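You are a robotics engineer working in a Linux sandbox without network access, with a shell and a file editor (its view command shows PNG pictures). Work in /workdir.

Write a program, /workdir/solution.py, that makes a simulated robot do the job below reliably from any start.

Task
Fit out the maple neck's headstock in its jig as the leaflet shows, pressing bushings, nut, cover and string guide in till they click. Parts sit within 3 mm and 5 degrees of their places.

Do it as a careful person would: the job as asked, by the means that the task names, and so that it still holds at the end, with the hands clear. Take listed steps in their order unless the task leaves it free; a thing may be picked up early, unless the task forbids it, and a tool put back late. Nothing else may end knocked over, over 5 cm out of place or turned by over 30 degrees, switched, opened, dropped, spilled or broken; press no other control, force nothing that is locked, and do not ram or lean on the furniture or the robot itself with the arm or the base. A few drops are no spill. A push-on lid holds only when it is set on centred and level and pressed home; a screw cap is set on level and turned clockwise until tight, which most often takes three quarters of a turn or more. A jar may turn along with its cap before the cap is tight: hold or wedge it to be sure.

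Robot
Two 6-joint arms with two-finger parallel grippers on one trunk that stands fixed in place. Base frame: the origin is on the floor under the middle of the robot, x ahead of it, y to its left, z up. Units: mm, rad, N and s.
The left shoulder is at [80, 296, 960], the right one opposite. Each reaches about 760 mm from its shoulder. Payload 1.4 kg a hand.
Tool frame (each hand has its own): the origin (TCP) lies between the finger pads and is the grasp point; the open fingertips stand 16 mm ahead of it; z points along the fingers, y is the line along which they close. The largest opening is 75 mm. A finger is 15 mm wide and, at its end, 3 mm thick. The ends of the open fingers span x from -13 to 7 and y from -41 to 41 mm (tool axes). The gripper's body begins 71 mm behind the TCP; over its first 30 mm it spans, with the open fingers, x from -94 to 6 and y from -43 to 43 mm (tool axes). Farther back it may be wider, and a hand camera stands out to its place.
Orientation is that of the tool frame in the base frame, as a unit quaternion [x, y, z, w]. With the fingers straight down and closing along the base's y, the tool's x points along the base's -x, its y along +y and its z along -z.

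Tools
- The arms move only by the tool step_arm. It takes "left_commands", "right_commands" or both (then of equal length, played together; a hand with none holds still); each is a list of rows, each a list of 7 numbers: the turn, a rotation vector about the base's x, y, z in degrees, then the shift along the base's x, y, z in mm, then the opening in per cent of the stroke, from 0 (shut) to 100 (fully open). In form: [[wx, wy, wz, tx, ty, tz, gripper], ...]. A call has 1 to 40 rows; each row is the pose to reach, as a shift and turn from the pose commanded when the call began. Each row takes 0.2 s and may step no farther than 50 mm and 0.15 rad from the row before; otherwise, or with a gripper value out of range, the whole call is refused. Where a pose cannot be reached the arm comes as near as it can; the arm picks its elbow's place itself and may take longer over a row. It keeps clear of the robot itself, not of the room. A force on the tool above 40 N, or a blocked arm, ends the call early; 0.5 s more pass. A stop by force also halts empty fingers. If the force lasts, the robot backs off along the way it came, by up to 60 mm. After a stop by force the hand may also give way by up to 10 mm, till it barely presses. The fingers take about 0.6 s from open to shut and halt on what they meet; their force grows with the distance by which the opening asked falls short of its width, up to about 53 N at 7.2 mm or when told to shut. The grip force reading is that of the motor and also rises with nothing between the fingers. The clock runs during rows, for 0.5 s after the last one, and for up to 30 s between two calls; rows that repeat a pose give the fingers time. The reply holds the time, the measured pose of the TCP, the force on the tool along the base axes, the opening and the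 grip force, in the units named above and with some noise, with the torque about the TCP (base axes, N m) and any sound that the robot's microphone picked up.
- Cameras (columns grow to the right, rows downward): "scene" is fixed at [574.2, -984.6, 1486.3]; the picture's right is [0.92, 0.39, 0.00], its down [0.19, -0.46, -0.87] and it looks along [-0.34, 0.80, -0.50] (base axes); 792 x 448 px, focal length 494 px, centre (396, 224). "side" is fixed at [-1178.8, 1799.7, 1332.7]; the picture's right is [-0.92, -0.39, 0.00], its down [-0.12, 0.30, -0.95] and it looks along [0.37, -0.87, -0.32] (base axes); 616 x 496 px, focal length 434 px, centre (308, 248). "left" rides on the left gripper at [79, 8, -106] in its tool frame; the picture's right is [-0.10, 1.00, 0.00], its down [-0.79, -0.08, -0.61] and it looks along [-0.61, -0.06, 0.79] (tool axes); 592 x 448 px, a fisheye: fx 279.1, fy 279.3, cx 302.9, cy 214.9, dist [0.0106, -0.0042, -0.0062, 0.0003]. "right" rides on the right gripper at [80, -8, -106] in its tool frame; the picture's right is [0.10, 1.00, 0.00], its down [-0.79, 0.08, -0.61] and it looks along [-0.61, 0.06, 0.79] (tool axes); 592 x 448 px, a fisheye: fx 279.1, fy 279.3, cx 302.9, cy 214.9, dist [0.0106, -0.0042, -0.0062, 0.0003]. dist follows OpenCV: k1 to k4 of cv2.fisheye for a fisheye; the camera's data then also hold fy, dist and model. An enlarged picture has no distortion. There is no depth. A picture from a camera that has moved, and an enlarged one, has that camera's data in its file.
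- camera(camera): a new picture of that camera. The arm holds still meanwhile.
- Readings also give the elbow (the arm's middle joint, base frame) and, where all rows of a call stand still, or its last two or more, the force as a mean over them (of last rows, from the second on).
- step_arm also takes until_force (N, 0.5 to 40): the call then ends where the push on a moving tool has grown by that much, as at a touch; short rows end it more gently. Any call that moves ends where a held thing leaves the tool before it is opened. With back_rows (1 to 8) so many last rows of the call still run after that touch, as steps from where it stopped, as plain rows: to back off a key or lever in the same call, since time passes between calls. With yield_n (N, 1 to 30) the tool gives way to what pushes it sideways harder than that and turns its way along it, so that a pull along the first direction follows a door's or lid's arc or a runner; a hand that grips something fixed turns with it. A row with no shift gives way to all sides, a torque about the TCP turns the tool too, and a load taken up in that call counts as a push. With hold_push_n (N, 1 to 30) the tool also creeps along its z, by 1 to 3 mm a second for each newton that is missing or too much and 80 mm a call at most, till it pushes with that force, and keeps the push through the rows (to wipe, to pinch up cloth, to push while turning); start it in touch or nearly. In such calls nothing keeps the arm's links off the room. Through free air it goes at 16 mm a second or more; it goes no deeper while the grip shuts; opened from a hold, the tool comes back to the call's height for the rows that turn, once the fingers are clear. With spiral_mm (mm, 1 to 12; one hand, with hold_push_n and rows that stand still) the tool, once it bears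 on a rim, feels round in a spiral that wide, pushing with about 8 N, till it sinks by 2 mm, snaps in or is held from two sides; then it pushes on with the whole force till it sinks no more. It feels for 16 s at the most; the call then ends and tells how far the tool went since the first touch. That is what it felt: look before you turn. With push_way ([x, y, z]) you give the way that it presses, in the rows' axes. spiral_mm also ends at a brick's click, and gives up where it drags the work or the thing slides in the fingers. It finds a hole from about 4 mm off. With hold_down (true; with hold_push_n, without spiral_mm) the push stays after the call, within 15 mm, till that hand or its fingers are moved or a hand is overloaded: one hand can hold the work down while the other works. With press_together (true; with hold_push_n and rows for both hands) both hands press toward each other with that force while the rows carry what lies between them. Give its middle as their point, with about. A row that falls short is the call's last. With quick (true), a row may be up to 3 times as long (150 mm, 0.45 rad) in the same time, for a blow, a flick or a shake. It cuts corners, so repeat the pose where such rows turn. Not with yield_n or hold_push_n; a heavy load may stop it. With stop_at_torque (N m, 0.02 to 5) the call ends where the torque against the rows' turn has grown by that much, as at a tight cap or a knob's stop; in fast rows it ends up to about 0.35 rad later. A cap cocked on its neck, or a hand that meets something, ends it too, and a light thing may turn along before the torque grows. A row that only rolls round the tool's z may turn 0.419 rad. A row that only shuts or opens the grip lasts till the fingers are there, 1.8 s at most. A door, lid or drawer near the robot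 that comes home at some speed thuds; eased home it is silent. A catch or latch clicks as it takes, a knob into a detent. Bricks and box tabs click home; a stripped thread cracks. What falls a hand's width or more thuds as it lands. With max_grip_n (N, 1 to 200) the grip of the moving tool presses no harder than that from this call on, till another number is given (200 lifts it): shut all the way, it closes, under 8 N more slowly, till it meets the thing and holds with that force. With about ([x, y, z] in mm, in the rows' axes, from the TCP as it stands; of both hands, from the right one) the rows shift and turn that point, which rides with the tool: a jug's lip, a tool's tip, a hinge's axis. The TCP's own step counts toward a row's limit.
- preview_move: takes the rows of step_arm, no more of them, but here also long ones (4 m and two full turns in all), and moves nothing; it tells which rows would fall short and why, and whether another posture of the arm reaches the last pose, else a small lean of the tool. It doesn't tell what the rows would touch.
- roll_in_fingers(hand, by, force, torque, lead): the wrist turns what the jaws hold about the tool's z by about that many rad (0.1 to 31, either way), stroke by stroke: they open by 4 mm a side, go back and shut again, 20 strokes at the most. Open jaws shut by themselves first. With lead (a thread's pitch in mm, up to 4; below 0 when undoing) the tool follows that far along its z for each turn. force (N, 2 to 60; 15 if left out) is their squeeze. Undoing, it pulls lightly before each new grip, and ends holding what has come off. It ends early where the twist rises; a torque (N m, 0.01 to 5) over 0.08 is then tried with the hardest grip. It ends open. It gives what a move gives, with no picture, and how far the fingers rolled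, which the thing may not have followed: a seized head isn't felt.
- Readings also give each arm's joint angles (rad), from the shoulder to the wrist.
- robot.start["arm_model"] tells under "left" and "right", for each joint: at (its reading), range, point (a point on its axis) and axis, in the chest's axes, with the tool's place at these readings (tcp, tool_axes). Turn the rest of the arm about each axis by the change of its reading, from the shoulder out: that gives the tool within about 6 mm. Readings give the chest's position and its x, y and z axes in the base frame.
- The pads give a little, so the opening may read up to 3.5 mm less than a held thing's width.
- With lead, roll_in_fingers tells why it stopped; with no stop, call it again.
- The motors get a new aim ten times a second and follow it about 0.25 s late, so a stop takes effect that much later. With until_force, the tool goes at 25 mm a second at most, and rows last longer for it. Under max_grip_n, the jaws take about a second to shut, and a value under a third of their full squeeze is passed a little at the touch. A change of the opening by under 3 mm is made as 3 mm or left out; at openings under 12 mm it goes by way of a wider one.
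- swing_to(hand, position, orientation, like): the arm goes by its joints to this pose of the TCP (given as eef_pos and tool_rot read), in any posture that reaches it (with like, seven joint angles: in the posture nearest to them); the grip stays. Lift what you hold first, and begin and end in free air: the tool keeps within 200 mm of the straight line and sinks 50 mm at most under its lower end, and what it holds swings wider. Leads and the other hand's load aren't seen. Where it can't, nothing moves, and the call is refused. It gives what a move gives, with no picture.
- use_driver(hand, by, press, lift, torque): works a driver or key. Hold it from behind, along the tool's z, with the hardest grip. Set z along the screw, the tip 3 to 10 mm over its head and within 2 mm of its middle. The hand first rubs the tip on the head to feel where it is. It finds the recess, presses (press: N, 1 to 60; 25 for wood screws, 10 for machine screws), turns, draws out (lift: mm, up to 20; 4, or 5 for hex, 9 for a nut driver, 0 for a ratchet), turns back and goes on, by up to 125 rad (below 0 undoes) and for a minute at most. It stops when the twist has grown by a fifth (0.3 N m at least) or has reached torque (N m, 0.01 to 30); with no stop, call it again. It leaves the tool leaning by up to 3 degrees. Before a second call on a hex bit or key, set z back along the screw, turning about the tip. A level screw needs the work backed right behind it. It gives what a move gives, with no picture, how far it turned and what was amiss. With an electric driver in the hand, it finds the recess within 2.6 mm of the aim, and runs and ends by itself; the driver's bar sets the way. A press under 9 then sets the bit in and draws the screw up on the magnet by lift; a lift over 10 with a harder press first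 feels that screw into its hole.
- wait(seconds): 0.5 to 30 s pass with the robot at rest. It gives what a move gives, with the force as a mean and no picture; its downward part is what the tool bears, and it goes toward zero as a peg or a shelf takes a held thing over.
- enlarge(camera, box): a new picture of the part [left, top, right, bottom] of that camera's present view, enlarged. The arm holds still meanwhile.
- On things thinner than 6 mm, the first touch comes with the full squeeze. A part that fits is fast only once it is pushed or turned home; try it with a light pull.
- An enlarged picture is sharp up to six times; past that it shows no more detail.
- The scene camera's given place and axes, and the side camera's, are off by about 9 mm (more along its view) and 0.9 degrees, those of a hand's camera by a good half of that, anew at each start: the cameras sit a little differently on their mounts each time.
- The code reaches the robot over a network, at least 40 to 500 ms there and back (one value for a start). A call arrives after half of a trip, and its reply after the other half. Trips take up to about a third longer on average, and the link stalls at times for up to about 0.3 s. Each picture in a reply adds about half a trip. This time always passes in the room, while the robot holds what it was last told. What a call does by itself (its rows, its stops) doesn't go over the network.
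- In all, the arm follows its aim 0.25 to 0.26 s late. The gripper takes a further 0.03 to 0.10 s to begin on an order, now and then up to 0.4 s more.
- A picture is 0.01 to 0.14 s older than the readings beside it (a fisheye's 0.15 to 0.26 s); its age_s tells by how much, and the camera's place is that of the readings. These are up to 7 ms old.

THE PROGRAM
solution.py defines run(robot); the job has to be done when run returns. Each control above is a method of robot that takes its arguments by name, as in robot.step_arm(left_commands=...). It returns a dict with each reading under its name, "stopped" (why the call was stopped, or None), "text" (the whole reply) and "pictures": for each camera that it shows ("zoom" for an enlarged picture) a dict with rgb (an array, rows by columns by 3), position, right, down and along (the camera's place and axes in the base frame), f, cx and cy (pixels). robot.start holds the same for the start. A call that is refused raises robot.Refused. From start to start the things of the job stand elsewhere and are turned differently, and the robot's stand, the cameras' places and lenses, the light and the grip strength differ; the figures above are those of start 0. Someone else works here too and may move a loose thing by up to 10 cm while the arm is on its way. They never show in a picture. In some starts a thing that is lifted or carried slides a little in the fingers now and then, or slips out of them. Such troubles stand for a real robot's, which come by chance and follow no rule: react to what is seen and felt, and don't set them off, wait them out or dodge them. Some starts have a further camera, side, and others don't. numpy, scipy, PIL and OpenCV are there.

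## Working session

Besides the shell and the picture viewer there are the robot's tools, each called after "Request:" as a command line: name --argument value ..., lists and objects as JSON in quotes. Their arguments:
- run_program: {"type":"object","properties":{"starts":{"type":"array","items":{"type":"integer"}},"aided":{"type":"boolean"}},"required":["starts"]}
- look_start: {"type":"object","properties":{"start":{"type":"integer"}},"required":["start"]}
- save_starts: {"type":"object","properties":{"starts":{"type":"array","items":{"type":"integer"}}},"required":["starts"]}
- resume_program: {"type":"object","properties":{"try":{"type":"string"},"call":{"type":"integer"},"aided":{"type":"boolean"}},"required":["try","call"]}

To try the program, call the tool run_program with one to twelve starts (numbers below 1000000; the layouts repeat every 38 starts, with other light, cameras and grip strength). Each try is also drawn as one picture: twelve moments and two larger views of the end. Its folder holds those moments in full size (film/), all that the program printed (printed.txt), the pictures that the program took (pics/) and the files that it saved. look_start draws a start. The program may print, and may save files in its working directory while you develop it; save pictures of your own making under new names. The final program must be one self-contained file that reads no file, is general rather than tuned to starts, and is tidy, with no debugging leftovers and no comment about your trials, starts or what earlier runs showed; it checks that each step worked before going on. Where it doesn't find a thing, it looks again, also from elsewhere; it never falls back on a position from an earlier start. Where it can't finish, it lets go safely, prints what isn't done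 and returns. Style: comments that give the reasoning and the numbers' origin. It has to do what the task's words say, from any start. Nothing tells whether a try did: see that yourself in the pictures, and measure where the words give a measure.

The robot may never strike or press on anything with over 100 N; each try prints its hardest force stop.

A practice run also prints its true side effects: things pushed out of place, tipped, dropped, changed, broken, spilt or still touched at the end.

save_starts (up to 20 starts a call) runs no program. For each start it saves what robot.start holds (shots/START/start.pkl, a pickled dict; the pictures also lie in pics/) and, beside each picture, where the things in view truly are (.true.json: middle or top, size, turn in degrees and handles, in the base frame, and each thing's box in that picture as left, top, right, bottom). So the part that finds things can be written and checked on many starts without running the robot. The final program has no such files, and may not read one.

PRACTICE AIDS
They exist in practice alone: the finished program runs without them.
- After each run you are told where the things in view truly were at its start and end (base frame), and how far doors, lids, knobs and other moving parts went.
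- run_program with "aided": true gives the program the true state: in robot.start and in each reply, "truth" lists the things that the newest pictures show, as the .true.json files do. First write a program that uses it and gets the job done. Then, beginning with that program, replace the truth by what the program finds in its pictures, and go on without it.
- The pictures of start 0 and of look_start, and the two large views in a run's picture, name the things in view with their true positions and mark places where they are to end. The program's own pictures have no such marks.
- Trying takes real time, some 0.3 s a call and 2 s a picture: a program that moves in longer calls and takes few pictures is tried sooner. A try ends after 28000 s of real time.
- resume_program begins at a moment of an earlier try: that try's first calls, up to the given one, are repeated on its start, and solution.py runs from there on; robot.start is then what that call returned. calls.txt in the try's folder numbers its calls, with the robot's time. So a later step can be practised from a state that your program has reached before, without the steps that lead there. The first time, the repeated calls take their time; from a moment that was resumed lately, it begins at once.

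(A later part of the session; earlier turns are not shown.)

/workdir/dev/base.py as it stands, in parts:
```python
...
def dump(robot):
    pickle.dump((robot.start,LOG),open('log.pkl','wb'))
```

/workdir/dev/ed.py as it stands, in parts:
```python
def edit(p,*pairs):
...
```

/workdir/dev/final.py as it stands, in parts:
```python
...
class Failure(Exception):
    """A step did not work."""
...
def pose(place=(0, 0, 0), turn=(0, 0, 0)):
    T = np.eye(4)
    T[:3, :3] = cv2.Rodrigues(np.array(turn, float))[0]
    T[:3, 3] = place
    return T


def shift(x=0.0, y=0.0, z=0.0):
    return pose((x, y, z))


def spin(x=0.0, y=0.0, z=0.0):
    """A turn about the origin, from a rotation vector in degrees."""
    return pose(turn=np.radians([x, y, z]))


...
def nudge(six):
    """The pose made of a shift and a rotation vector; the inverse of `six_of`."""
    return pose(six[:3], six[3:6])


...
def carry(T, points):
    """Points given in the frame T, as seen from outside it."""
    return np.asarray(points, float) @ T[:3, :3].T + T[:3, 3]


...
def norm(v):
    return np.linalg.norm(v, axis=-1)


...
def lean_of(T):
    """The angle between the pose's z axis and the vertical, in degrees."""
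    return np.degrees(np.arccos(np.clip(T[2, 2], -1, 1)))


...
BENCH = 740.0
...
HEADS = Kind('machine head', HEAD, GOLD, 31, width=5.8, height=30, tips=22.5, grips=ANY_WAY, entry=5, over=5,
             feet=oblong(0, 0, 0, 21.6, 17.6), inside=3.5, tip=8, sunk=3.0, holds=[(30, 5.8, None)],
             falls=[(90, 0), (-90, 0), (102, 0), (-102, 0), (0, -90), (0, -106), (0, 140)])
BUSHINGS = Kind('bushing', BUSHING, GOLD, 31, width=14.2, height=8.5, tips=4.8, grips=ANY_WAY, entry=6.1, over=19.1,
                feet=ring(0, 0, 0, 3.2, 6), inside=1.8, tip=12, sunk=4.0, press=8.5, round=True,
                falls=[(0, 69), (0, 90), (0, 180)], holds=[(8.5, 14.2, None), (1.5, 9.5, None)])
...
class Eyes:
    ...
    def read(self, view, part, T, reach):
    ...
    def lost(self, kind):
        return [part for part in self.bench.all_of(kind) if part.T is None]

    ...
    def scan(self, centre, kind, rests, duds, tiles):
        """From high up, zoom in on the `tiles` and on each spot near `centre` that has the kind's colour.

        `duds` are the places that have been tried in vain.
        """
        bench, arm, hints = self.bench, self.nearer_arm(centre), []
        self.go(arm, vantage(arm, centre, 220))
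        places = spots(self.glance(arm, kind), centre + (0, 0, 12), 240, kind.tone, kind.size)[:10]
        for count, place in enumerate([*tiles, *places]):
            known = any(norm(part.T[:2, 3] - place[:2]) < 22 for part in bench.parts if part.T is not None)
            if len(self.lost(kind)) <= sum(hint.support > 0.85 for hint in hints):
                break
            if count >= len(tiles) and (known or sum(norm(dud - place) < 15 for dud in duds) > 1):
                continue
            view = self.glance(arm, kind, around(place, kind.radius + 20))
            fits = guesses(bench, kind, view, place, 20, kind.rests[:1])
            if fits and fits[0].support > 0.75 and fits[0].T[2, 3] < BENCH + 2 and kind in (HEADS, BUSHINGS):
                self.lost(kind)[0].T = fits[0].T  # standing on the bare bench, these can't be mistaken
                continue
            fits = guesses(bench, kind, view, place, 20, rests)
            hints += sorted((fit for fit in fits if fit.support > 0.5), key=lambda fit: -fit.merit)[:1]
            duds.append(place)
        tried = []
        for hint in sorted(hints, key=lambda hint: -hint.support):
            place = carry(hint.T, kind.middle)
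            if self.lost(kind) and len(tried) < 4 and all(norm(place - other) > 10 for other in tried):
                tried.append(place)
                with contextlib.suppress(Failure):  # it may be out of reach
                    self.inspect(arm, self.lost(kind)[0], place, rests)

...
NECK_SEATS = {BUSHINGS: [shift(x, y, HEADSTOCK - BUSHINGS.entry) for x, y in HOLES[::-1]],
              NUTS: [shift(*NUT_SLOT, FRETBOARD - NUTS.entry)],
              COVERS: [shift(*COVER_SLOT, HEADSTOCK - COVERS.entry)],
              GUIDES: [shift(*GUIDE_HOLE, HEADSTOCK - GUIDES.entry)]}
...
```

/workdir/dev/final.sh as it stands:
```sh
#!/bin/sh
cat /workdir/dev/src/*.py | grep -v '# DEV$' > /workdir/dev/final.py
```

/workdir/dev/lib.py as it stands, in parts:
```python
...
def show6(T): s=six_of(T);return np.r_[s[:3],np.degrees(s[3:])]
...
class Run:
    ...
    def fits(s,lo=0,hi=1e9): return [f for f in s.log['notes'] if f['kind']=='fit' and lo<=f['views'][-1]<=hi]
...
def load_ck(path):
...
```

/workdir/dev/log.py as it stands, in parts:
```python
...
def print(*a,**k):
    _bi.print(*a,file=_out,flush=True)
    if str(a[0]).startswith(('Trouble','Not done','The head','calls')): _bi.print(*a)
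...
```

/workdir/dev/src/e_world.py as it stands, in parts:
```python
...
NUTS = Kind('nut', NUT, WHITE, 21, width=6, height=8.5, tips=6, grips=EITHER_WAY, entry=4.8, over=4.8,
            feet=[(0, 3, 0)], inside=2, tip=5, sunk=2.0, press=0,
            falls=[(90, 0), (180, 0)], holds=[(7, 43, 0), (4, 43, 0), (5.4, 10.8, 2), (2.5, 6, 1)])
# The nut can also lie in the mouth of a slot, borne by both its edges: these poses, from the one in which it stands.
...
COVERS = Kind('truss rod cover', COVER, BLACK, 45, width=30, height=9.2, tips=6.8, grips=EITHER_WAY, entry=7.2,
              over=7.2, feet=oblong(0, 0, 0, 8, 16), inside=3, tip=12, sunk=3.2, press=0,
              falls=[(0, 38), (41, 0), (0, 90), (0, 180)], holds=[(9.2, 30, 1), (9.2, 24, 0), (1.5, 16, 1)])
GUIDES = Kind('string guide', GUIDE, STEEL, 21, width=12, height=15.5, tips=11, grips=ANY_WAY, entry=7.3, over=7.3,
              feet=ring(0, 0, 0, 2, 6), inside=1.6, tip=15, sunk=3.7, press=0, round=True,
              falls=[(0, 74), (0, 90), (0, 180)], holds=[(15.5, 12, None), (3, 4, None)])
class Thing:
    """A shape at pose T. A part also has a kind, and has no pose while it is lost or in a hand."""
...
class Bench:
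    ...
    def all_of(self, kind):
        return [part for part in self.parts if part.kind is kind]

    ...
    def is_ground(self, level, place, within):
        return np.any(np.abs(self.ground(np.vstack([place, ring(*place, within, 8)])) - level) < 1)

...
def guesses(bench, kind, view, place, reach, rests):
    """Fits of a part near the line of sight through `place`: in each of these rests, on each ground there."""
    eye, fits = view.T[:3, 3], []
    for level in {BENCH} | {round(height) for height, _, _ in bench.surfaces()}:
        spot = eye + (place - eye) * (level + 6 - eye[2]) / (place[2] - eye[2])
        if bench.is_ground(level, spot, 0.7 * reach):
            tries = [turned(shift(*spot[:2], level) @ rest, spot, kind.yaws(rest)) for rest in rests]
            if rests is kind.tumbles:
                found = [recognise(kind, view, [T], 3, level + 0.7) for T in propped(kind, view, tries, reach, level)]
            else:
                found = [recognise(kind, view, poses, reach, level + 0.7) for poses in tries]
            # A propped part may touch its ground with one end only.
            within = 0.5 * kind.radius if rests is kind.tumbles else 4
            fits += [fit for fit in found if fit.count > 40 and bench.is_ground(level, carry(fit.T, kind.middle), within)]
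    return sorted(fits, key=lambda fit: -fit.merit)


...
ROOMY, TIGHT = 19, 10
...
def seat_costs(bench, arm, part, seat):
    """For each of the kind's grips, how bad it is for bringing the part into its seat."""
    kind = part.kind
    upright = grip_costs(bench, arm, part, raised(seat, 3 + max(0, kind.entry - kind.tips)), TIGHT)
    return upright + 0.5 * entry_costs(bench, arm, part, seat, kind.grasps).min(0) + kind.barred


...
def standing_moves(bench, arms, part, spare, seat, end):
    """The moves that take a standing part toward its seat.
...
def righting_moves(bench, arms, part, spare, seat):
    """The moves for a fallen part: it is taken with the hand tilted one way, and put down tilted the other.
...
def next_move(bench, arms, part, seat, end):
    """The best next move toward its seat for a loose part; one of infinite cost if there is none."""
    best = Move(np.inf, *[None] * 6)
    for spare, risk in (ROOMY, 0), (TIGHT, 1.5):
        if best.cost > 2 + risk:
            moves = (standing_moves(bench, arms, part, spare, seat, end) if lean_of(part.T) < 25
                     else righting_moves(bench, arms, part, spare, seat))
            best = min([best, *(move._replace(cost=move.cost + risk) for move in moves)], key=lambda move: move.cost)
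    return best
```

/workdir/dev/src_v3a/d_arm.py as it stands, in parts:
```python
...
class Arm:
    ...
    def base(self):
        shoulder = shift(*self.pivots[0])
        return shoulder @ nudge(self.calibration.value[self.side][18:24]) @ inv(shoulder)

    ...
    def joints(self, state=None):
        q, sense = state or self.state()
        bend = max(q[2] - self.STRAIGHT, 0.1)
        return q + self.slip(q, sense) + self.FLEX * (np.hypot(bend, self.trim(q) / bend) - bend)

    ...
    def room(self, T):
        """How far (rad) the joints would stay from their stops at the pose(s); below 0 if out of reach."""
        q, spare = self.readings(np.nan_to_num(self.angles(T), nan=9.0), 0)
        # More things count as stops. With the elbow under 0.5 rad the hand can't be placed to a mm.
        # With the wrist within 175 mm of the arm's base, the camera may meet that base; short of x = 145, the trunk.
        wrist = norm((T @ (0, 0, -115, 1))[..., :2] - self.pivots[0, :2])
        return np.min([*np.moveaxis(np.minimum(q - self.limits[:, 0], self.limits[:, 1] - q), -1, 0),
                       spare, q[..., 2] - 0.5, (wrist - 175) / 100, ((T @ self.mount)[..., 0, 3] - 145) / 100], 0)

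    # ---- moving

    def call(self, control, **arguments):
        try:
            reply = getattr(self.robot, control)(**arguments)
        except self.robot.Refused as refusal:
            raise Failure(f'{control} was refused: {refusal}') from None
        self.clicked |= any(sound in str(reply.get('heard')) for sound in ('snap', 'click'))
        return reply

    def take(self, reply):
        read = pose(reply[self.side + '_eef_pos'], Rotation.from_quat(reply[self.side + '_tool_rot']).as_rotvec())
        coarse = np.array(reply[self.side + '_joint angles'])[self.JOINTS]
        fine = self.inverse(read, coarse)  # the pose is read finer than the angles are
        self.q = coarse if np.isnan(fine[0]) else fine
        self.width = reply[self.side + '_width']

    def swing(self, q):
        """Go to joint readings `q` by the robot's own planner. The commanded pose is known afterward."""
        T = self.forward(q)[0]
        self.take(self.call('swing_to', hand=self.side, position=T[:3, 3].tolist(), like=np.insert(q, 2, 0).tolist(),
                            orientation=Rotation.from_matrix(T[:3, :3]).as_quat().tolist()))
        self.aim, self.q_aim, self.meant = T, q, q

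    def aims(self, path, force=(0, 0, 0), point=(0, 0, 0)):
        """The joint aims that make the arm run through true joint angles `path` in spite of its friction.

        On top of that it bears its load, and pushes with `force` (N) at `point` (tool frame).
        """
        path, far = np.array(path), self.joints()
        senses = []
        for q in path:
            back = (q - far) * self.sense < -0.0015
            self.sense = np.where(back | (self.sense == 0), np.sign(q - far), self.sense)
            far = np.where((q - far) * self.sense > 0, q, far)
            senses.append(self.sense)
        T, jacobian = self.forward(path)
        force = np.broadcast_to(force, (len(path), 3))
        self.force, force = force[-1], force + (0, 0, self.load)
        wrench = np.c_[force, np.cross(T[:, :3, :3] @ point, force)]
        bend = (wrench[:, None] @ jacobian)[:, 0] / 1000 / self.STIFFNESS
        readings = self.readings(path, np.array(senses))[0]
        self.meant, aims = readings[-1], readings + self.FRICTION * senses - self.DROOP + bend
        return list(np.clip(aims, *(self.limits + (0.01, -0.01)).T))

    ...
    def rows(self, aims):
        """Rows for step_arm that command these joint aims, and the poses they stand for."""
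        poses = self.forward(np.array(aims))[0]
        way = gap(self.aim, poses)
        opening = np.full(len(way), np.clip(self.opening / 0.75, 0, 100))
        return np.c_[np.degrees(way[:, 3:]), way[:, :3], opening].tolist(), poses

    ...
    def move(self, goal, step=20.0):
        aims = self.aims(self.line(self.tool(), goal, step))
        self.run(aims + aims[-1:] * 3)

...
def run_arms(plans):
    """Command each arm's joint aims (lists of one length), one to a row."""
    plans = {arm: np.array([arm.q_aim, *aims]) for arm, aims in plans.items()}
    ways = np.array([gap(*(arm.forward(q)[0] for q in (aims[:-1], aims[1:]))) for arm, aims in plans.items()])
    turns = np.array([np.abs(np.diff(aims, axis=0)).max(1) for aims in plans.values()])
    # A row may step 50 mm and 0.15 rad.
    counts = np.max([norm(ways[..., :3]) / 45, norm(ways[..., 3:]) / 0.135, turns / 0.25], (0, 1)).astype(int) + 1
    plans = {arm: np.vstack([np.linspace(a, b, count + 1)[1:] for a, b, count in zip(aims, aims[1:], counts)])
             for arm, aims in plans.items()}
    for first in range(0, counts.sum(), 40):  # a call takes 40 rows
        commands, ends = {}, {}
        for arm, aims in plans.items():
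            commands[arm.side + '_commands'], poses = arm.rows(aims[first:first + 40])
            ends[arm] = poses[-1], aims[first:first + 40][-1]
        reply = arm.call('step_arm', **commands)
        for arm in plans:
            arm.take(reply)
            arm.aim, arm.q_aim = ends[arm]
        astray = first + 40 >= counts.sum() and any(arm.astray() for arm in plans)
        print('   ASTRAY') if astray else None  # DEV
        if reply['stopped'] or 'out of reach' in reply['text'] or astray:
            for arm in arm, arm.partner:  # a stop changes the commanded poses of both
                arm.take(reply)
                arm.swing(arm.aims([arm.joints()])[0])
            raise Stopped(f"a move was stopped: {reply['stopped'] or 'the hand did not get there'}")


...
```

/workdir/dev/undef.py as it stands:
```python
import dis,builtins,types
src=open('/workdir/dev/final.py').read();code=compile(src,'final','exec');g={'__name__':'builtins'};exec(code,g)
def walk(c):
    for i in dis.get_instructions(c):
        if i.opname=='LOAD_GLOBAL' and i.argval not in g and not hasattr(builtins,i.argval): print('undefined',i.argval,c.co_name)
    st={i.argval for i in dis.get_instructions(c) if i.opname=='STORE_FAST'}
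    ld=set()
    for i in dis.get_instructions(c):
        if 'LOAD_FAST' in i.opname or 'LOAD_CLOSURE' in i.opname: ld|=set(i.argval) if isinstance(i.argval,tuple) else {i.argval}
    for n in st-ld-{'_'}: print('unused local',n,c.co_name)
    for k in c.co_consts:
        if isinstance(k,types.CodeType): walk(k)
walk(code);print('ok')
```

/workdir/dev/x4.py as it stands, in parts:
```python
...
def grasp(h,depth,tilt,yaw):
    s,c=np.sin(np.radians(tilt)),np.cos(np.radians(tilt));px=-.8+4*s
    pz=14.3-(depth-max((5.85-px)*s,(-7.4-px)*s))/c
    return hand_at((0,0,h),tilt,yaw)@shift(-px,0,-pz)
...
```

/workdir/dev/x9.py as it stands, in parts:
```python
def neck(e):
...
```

View /workdir/v/a.png

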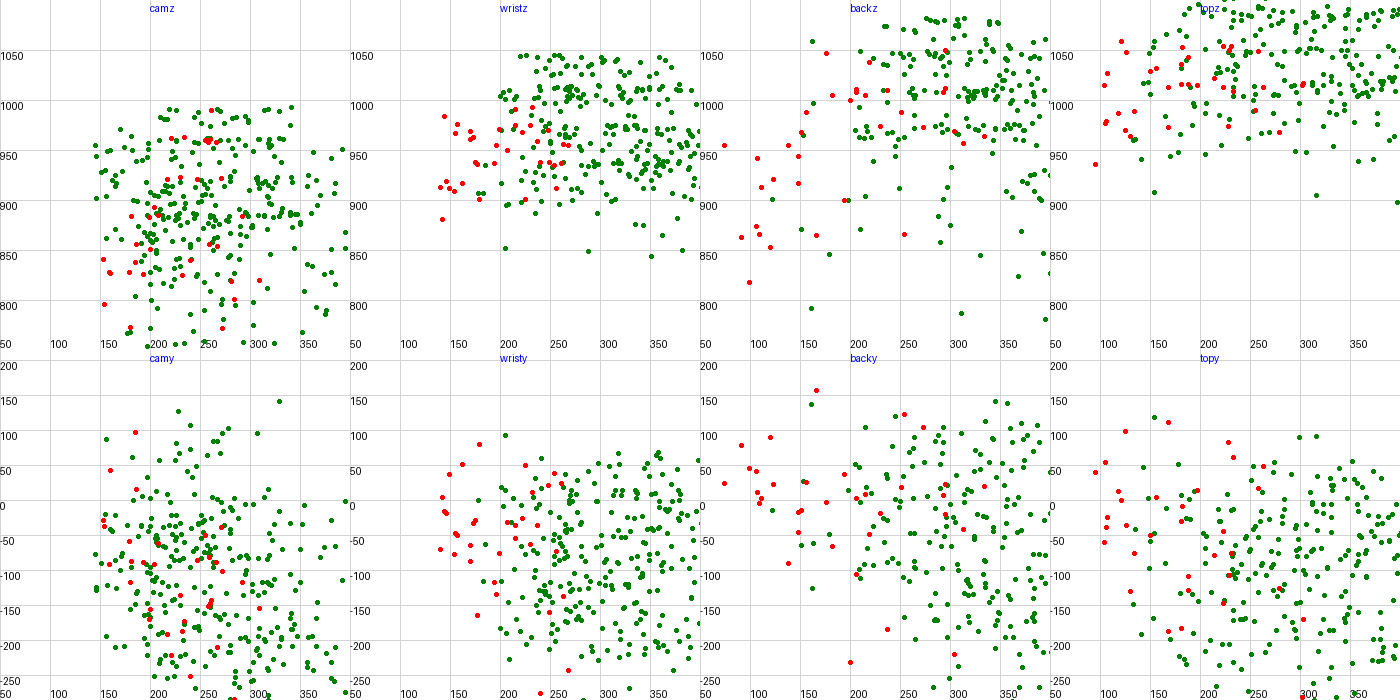

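```bash
cd /workdir && cat > dev/t2.py <<'E'
exec(open('/workdir/dev/q.py').read())
out=pickle.load(open(sorted(glob.glob('runs/*/probe.pkl'))[-1],'rb'))
good=np.array([T for T,t in out if t.startswith('every')]);bad=np.array([T for T,t in out if "body" in t])
norml=[];bad2=[]
for d in sorted(glob.glob('/workdir/runs/06[1267]_*')+glob.glob('/workdir/runs/050_*47')):
    log=pickle.load(open(d+'/log.pkl','rb'))
    for n,(name,kw,rep) in enumerate(log['calls'],1):
        if name!='step_arm' or 'text' not in rep: continue
        for side in ('left','right'):
            if side+'_commands' not in kw: continue
            T=pose(rep[side+'_eef_pos'],Rotation.from_quat(rep[side+'_tool_rot']).as_rotvec())
            if "robot's body" in rep['text']: bad2.append(T)
            elif '067' not in d and T[0,3]<400: norml.append(T)
norml,bad2=np.array(norml),np.array(bad2)
pickle.dump((good,bad,bad2,norml),open('dev/body.pkl','wb'))
np.set_printoptions(precision=0,suppress=True)
for p in [(-44,0,-180),(-60,0,-160),(-44,0,-140),(-90,0,-150),(-20,0,-180)]:
    X=[ (P@np.r_[p,1]) for P in (good,bad,bad2,norml)]
    print(p,'good',np.sort(X[0][:,0])[[0,3,10,20]],'bad',np.sort(X[1][:,0])[[5,10,15,20,25,30]],'bad2',np.sort(X[2][:,0])[[0,10,20,-4,-1]],'normal',np.sort(X[3][:,0])[[0,5,20,100]])
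c=bad@np.r_[80,0,-106,1];w=bad@np.r_[-44,0,-180,1]
for T,a,b in zip(bad,c,w):
    if b[0]>200: print(T[:3,3],a[:3],b[:3],T[:3,2]*100,T[:3,0]*100)
E
python3 dev/t2.py
```

```text
(-44, 0, -180) good [178. 200. 209. 226.] bad [154. 171. 195. 216. 238. 257.] bad2 [157. 172. 191. 221. 228.] normal [207. 225. 247. 264.]
(-60, 0, -160) good [183. 202. 221. 237.] bad [156. 172. 196. 207. 246. 256.] bad2 [155. 165. 179. 236. 246.] normal [228. 241. 263. 272.]
(-44, 0, -140) good [199. 210. 228. 241.] bad [171. 181. 203. 212. 244. 257.] bad2 [179. 187. 199. 229. 250.] normal [225. 236. 257. 269.]
(-90, 0, -150) good [165. 190. 221. 241.] bad [142. 162. 189. 214. 240. 285.] bad2 [137. 145. 153. 261. 274.] normal [252. 260. 268. 287.]
(-20, 0, -180) good [170. 193. 202. 219.] bad [164. 174. 198. 214. 232. 252.] bad2 [176. 191. 205. 210. 218.] normal [190. 210. 228. 254.]
[ 279. -163.  755.] [194. -89. 825.] [ 249. -161.  938.] [ 32. -18. -93.] [-64.  68. -35.]
[232.   3. 755.] [186.  96. 837.] [262.  24. 937.] [ -2. -30. -95.] [-60.  77. -23.]
[262.  -6. 755.] [160.  42. 826.] [255.  38. 935.] [ 26. -29. -92.] [-92.  21. -33.]
[276. -16. 790.] [154. -29. 840.] [222. -26. 967.] [ 51.   7. -86.] [-86.  -7. -51.]
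[311.  51. 830.] [186.  15. 856.] [232.  11. 993.] [ 62.  25. -74.] [-74. -12. -66.]
[263.  38. 790.] [180. -59. 828.] [238. -36. 958.] [ 30.  53. -79.] [-64. -50. -58.]
[204. -63. 755.] [181. -87. 884.] [225.  49. 901.] [ -4. -42. -91.] [-33. -85.  41.]
[204.  36. 830.] [259. -82. 856.] [216. -55. 991.] [-18.  65. -74.] [ 46. -61. -65.]
[203. -81. 790.] [ 310. -154.  819.] [ 264. -138.  955.] [-50.  41. -76.] [ 67. -38. -64.]
[ 236. -171.  830.] [ 235. -173.  963.] [207. -32. 950.] [ 13. -58. -81.] [ 15. -79.  59.]
[218.  17. 755.] [ 272. -103.  771.] [257. -74. 912.] [-29.  66. -69.] [ 30. -63. -72.]
[215.  -9. 790.] [205. -93. 893.] [249.  21. 970.] [-12.   6. -99.] [-29. -96.  -3.]
[ 228. -166.  790.] [ 285. -285.  801.] [ 240. -277.  938.] [-18.  74. -65.] [ 47. -51. -72.]
[ 207. -184.  790.] [ 281. -290.  819.] [ 268. -243.  954.] [-43.  49. -76.] [ 36. -67. -64.]
[217. -76. 790.] [ 199. -170.  882.] [231. -64. 974.] [ -1.  16. -99.] [-25. -96. -16.]
[227. -49. 790.] [ 293. -117.  883.] [216. -37. 974.] [-10.  10. -99.] [ 68. -71. -15.]
```

```bash
cd /workdir && cat > dev/t3.py <<'E'
exec(open('/workdir/dev/ed.py').read())
edit('d_arm.py',
(("        # More things count as stops.","\n\n    # ---- moving"),'''        # More things count as stops. With the elbow under 0.5 rad the hand can't be placed to a mm. With the
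        # wrist within 175 mm of the arm's base, the camera may meet that base. And the camera or the back of the
        # hand meets the trunk at these values of x, which preview_move tells.
        wrist = norm((T @ (0, 0, -115, 1))[..., :2] - self.pivots[0, :2])
        camera, back = (T @ self.mount)[..., :3, 3], T @ (-60, 0, -160, 1)
        trunk = np.where(camera[..., 2] < 868, (camera[..., 0] - 188) / 30, (camera[..., 0] - 145) / 100)
        return np.min([*np.moveaxis(np.minimum(q - self.limits[:, 0], self.limits[:, 1] - q), -1, 0),
                       spare, q[..., 2] - 0.5, (wrist - 175) / 100, trunk, (back[..., 0] - 212) / 50], 0)'''),
('''    def aims(self, path''','''    def resume(self, reply):
        """After a stop, make the commanded pose known again. Tight by the trunk, the hand must first draw away."""
        for _ in range(4):
            self.take(reply)
            with contextlib.suppress(Failure):
                return self.swing(self.aims([self.joints()])[0])
            reply = self.call('step_arm', **{self.side + '_commands': [[0, 0, 0, 15, 0, 5, self.stroke()]] * 3})
        raise Failure(f'the {self.side} arm is stuck')

    def stroke(self):
        """The opening that is asked for, in per cent of 75 mm."""
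        return float(np.clip(self.opening / 0.75, 0, 100))

    def aims(self, path'''),
("np.full(len(way), np.clip(self.opening / 0.75, 0, 100))","np.full(len(way), self.stroke())"),
('''                arm.take(reply)
                arm.swing(arm.aims([arm.joints()])[0])
''','''                arm.resume(reply)
'''))
edit('e_world.py',
("falls=[(90, 0), (180, 0)], holds","falls=[(90, 0), (180, 0), (0, 90)], holds"),
('''            # A propped part may touch its ground with one end only.
            within = 0.5 * kind.radius if rests is kind.tumbles else 4
            fits += [fit for fit in found if fit.count > 40 and bench.is_ground(level, carry(fit.T, kind.middle), within)]
''','''            span = kind.radius / 2 if rests is kind.tumbles else 4  # a propped part touches its ground off its middle
            fits += [fit for fit in found if fit.count > 40 and bench.is_ground(level, carry(fit.T, kind.middle), span)]
'''),
(("    for spare, risk in (ROOMY, 0), (TIGHT, 1.5):",None),'''    for usual in (True, False) if lean_of(part.T) < 25 else (False,):
        for spare, risk in (ROOMY, 0), (TIGHT, 1.5):
            if best.cost > 2 + risk:
                moves = (standing_moves(bench, arms, part, spare, seat, end) if usual
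                         else righting_moves(bench, arms, part, spare, seat))
                best = min([best, *(move._replace(cost=move.cost + risk) for move in moves)], key=lambda one: one.cost)
        if best.cost < np.inf:  # else it stands too tight for its usual grip, and is taken like a fallen one
            break
    return best
'''))
E
python3 dev/t3.py; cat > dev/t2.py <<'E'
exec(open('/workdir/dev/q.py').read())
job=load_ck('/workdir/runs/067_start607/ck_4.pkl');bench=job.bench
good,bad,bad2,norml=pickle.load(open('dev/body.pkl','rb'))
for n,P in (('good',good),('bad',bad),('bad2',bad2[bad2[:,1,3]<80])): print(n,len(P),(job.right.room(P)>0.04).sum())
P=norml[norml[:,1,3]<0];print(len(P),np.sort(job.right.room(P))[[0,5,20,50]])
def test(job,kind,T):
    bench=job.bench;part=bench.all_of(kind)[0];part.T=T
    seat=bench.neck.T@NECK_SEATS[kind][0]
    m=next_move(bench,job.arms,part,seat,seat_costs(bench,job.right,Thing(kind.shape,kind=kind),seat))
    print(m.cost,m.arm and (m.arm.side,m.width,m.spare,m.last,show6(m.goal),lean_of(m.goal),lean_of(part.T@m.grasp@spin(y=180))))
test(job,NUTS,shift(457,-93.4,740)@spin(z=-3.6))
test(job,NUTS,shift(400,-140,740)@NUTS.rests[3])
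job=load_ck('/workdir/runs/067_start606/ck_6.pkl')
test(job,GUIDES,nudge(np.r_[287.06,9.28,741.89,np.radians([-99.18,5.81,139.44])]))
job=load_ck('/workdir/runs/067_start603/ck_5.pkl')
test(job,COVERS,nudge(np.r_[560.09,-115.67,763.08,np.radians([123.25,12.2,-128.16])]))
E
python3 dev/t2.py;  F='^   hint\|^    \|^Traceback\|^<run\|^   held\|^   land\|^   line\|^scan\|^   touch\|^   slide\|^   right\|^   sink\|^   seated\|^   base\|^  File'; awk '/^DROP bush/{f=1} f' runs/067_start602/dev.txt | grep -v "$F" | cut -c1-150 | head -50
```

```text
good 284 266
bad 34 7
bad2 29 2
2085 [-7.5  -7.5   0.13  0.2 ]
4.02888718019536 ('right', 43, 10, False, array([ 427.55, -187.04,  739.63,   -0.  ,    0.  ,  -72.92]), np.float64(0.0), np.float64(45.00000000000003))
9.448540472765853 ('right', 6, 19, False, array([353.93, -57.6 , 748.38,  -8.62,  24.  ,  38.86]), np.float64(25.000000000000018), np.float64(14.999999999999996))
8.731158409092535 ('left', 12, 19, False, array([274.66, -78.21, 743.18, -44.15,  71.33,  49.  ]), np.float64(80.6994308150043), np.float64(20.00000000000001))
inf None
DROP bushing [328.62  69.31 832.67]
MISHAP a move was stopped: the held thing left the tool
   see bushing [300.89  75.13 740.92   0.01  13.39   0.09] 0.83 178
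move bushing [300.89  75.13 740.92   0.01  13.39   0.09] cost 0.34 right [ 491.25 -271.29  778.16    0.25   -0.11  -44.92] True tilt 10 lean 13
   see bushing [301.87  74.6  740.91  -4.44  12.42  11.77] 0.66 184
move bushing [301.87  74.6  740.91  -5.61  11.91   0.73] cost 0.34 right [ 491.25 -271.29  778.16    0.21   -0.16  -14.92] True tilt 15 lean 13
   see bushing [301.84  74.33 740.92  -8.35  10.56  -3.12] 0.66 190
   grip [0.29 0.52 0.16] 8.4
MISHAP the bushing is not well in the fingers
   see bushing [302.16  74.38 740.     0.01   0.    -0.02] 0.82 176
move bushing [302.16  74.38 740.     0.01   0.    -0.02] cost 0.35 right [ 491.25 -271.29  778.16    0.31    0.18 -149.92] True tilt 10 lean 0
   see bushing [307.79  74.46 739.99  -0.02  -0.03  -0.02] 0.58 153
   see bushing [302.92  75.25 739.99   0.01  -0.01  -0.03] 0.80 170
   grip [0.61 1.58 1.37] 8.3
MISHAP the bushing is not well in the fingers
   see bushing [301.34  75.66 740.     0.    -0.01   0.01] 0.78 176
move bushing [301.34  75.66 740.     0.    -0.01   0.01] cost 0.40 right [ 491.25 -271.29  778.16    0.3    -0.    -89.92] True tilt 5 lean 0
   see bushing [306.56  73.07 741.   -12.05  -4.48   0.01] 0.64 195
move bushing [306.56  73.07 741.   -12.03  -4.53  -0.46] cost 0.68 right [ 491.25 -271.29  778.16    0.27   -0.07  -59.92] True tilt 10 lean 13
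   see bushing [304.28  72.83 741.02 -12.88   1.61 -15.15] 0.65 185
   see bushing [301.69  75.75 740.     0.    -0.01  -0.01] 0.80 176
move bushing [301.69  75.75 740.     0.    -0.01  -0.01] cost 0.57 right [ 491.25 -271.29  778.16    0.31    0.04 -104.92] True tilt 15 lean 0
   see bushing [304.97  72.8  740.48   8.6    2.39   0.11] 0.69 156
   see bushing [301.68  75.51 740.     0.01  -0.01   0.01] 0.77 176
move bushing [301.68  75.51 740.     0.01  -0.01   0.01] cost 0.34 right [ 491.25 -271.29  778.16    0.32    0.13 -134.92] True tilt 10 lean 0
   see bushing [305.81  74.05 739.99  -0.05  -0.03   0.01] 0.57 152
   see bushing [302.17  76.35 739.99   0.    -0.02  -0.01] 0.77 170
   grip [-0.5  -0.2   0.02] 8.3
MISHAP the bushing is not well in the fingers
   inspect bushing [303.04  71.81 743.65 -50.43  25.96 112.03] [302.71  70.88 743.09 -42.9    9.02 127.7 ] lean 47 0.84 0.71
move bushing [303.04  71.81 743.65 -50.43  25.96 112.03] cost 0.39 left [295.53  12.93 739.57   2.48  -2.46 127.46] False tilt 3 lean 47
   see bushing [301.47  77.39 743.76 -55.69  24.48 115.95] 0.64 176
move bushing [301.47  77.39 743.76 -55.78  22.69 113.09] cost 1.16 left [295.26  13.25 739.42  -0.42  -1.03 123.38] False tilt 10 lean 50
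   see bushing [302.82  75.15 744.21 -64.32  24.82 102.61] 0.56 176
   see bushing [303.77  73.61 743.34 -55.42   4.34 134.85] 0.88 176
   see bushing [299.97  75.88 740.52   2.14  -6.78  -0.12] 0.79 176
move bushing [299.97  75.88 740.52   2.14  -6.78  -0.12] cost 0.50 right [ 491.25 -271.29  778.16    0.1    -0.25   45.08] True tilt 10 lean 7
   see bushing [298.42  74.8  740.59  -3.57   7.55  -0.05] 0.61 197
   inspect bushing [ 301.22   75.17  750.7    -0.03 -179.95    0.04] [ 301.33   74.96  750.69   -0.   -179.88    0.  ] lean 180 0.85 0.84
move bushing [421.18 254.57 751.74   0.01   0.07  -0.01] cost 1.81 left [322.66 -14.88 739.38   0.     0.    45.  ] False tilt 10 lean 0
   see bushing [420.47 254.4  751.71  -0.03   0.07  -0.01] 0.97 154
   grip [-0.52  0.01 -0.03] 13.0
Trouble with the bushings: the bushing is not well in the fingers.
move bushing [321.84 -14.08 739.38   0.     0.    45.  ] cost 0.07 right [ 491.25 -271.29  778.16    0.21   -0.16  -14.92] True tilt 5 lean 0
   see bushing [323.12 -12.17 739.38  -0.04   0.08  44.99] 1.00 154
   grip [-0.59 -0.5  -0.88] 13.2
   post [ 0.43 -0.25 -0.  ] 0.98 114
   thread [ 0.99 -0.13  2.97  0.02 -0.18  0.01]
   thread [ 1.21 -0.17  2.17  0.02 -0.17  0.01]
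   press 9 [ 0.54 -0.38 -2.79] False tilt 0
```

```bash
cd /workdir && cat > dev/t3.py <<'E'
exec(open('/workdir/dev/ed.py').read())
edit('f_job.py',
('''            if fits and fits[0].support > 0.75 and fits[0].T[2, 3] < BENCH + 2 and kind in (HEADS, BUSHINGS):
                self.lost(kind)[0].T = fits[0].T  # standing on the bare bench, these can't be mistaken
''','''            # Standing on the bare bench, these can't be mistaken. A bushing on its head fits nearly as well, though.
            if fits and fits[0].support > {HEADS: 0.75, BUSHINGS: 0.9}.get(kind, 1) and fits[0].T[2, 3] < BENCH + 2:
                self.lost(kind)[0].T = fits[0].T
'''))
E
python3 dev/t3.py; sh dev/final.sh && python3 dev/undef.py; awk 'length>120' dev/final.py; python3 dev/unused.py; sh dev/mk.sh
```

```text
ok
```

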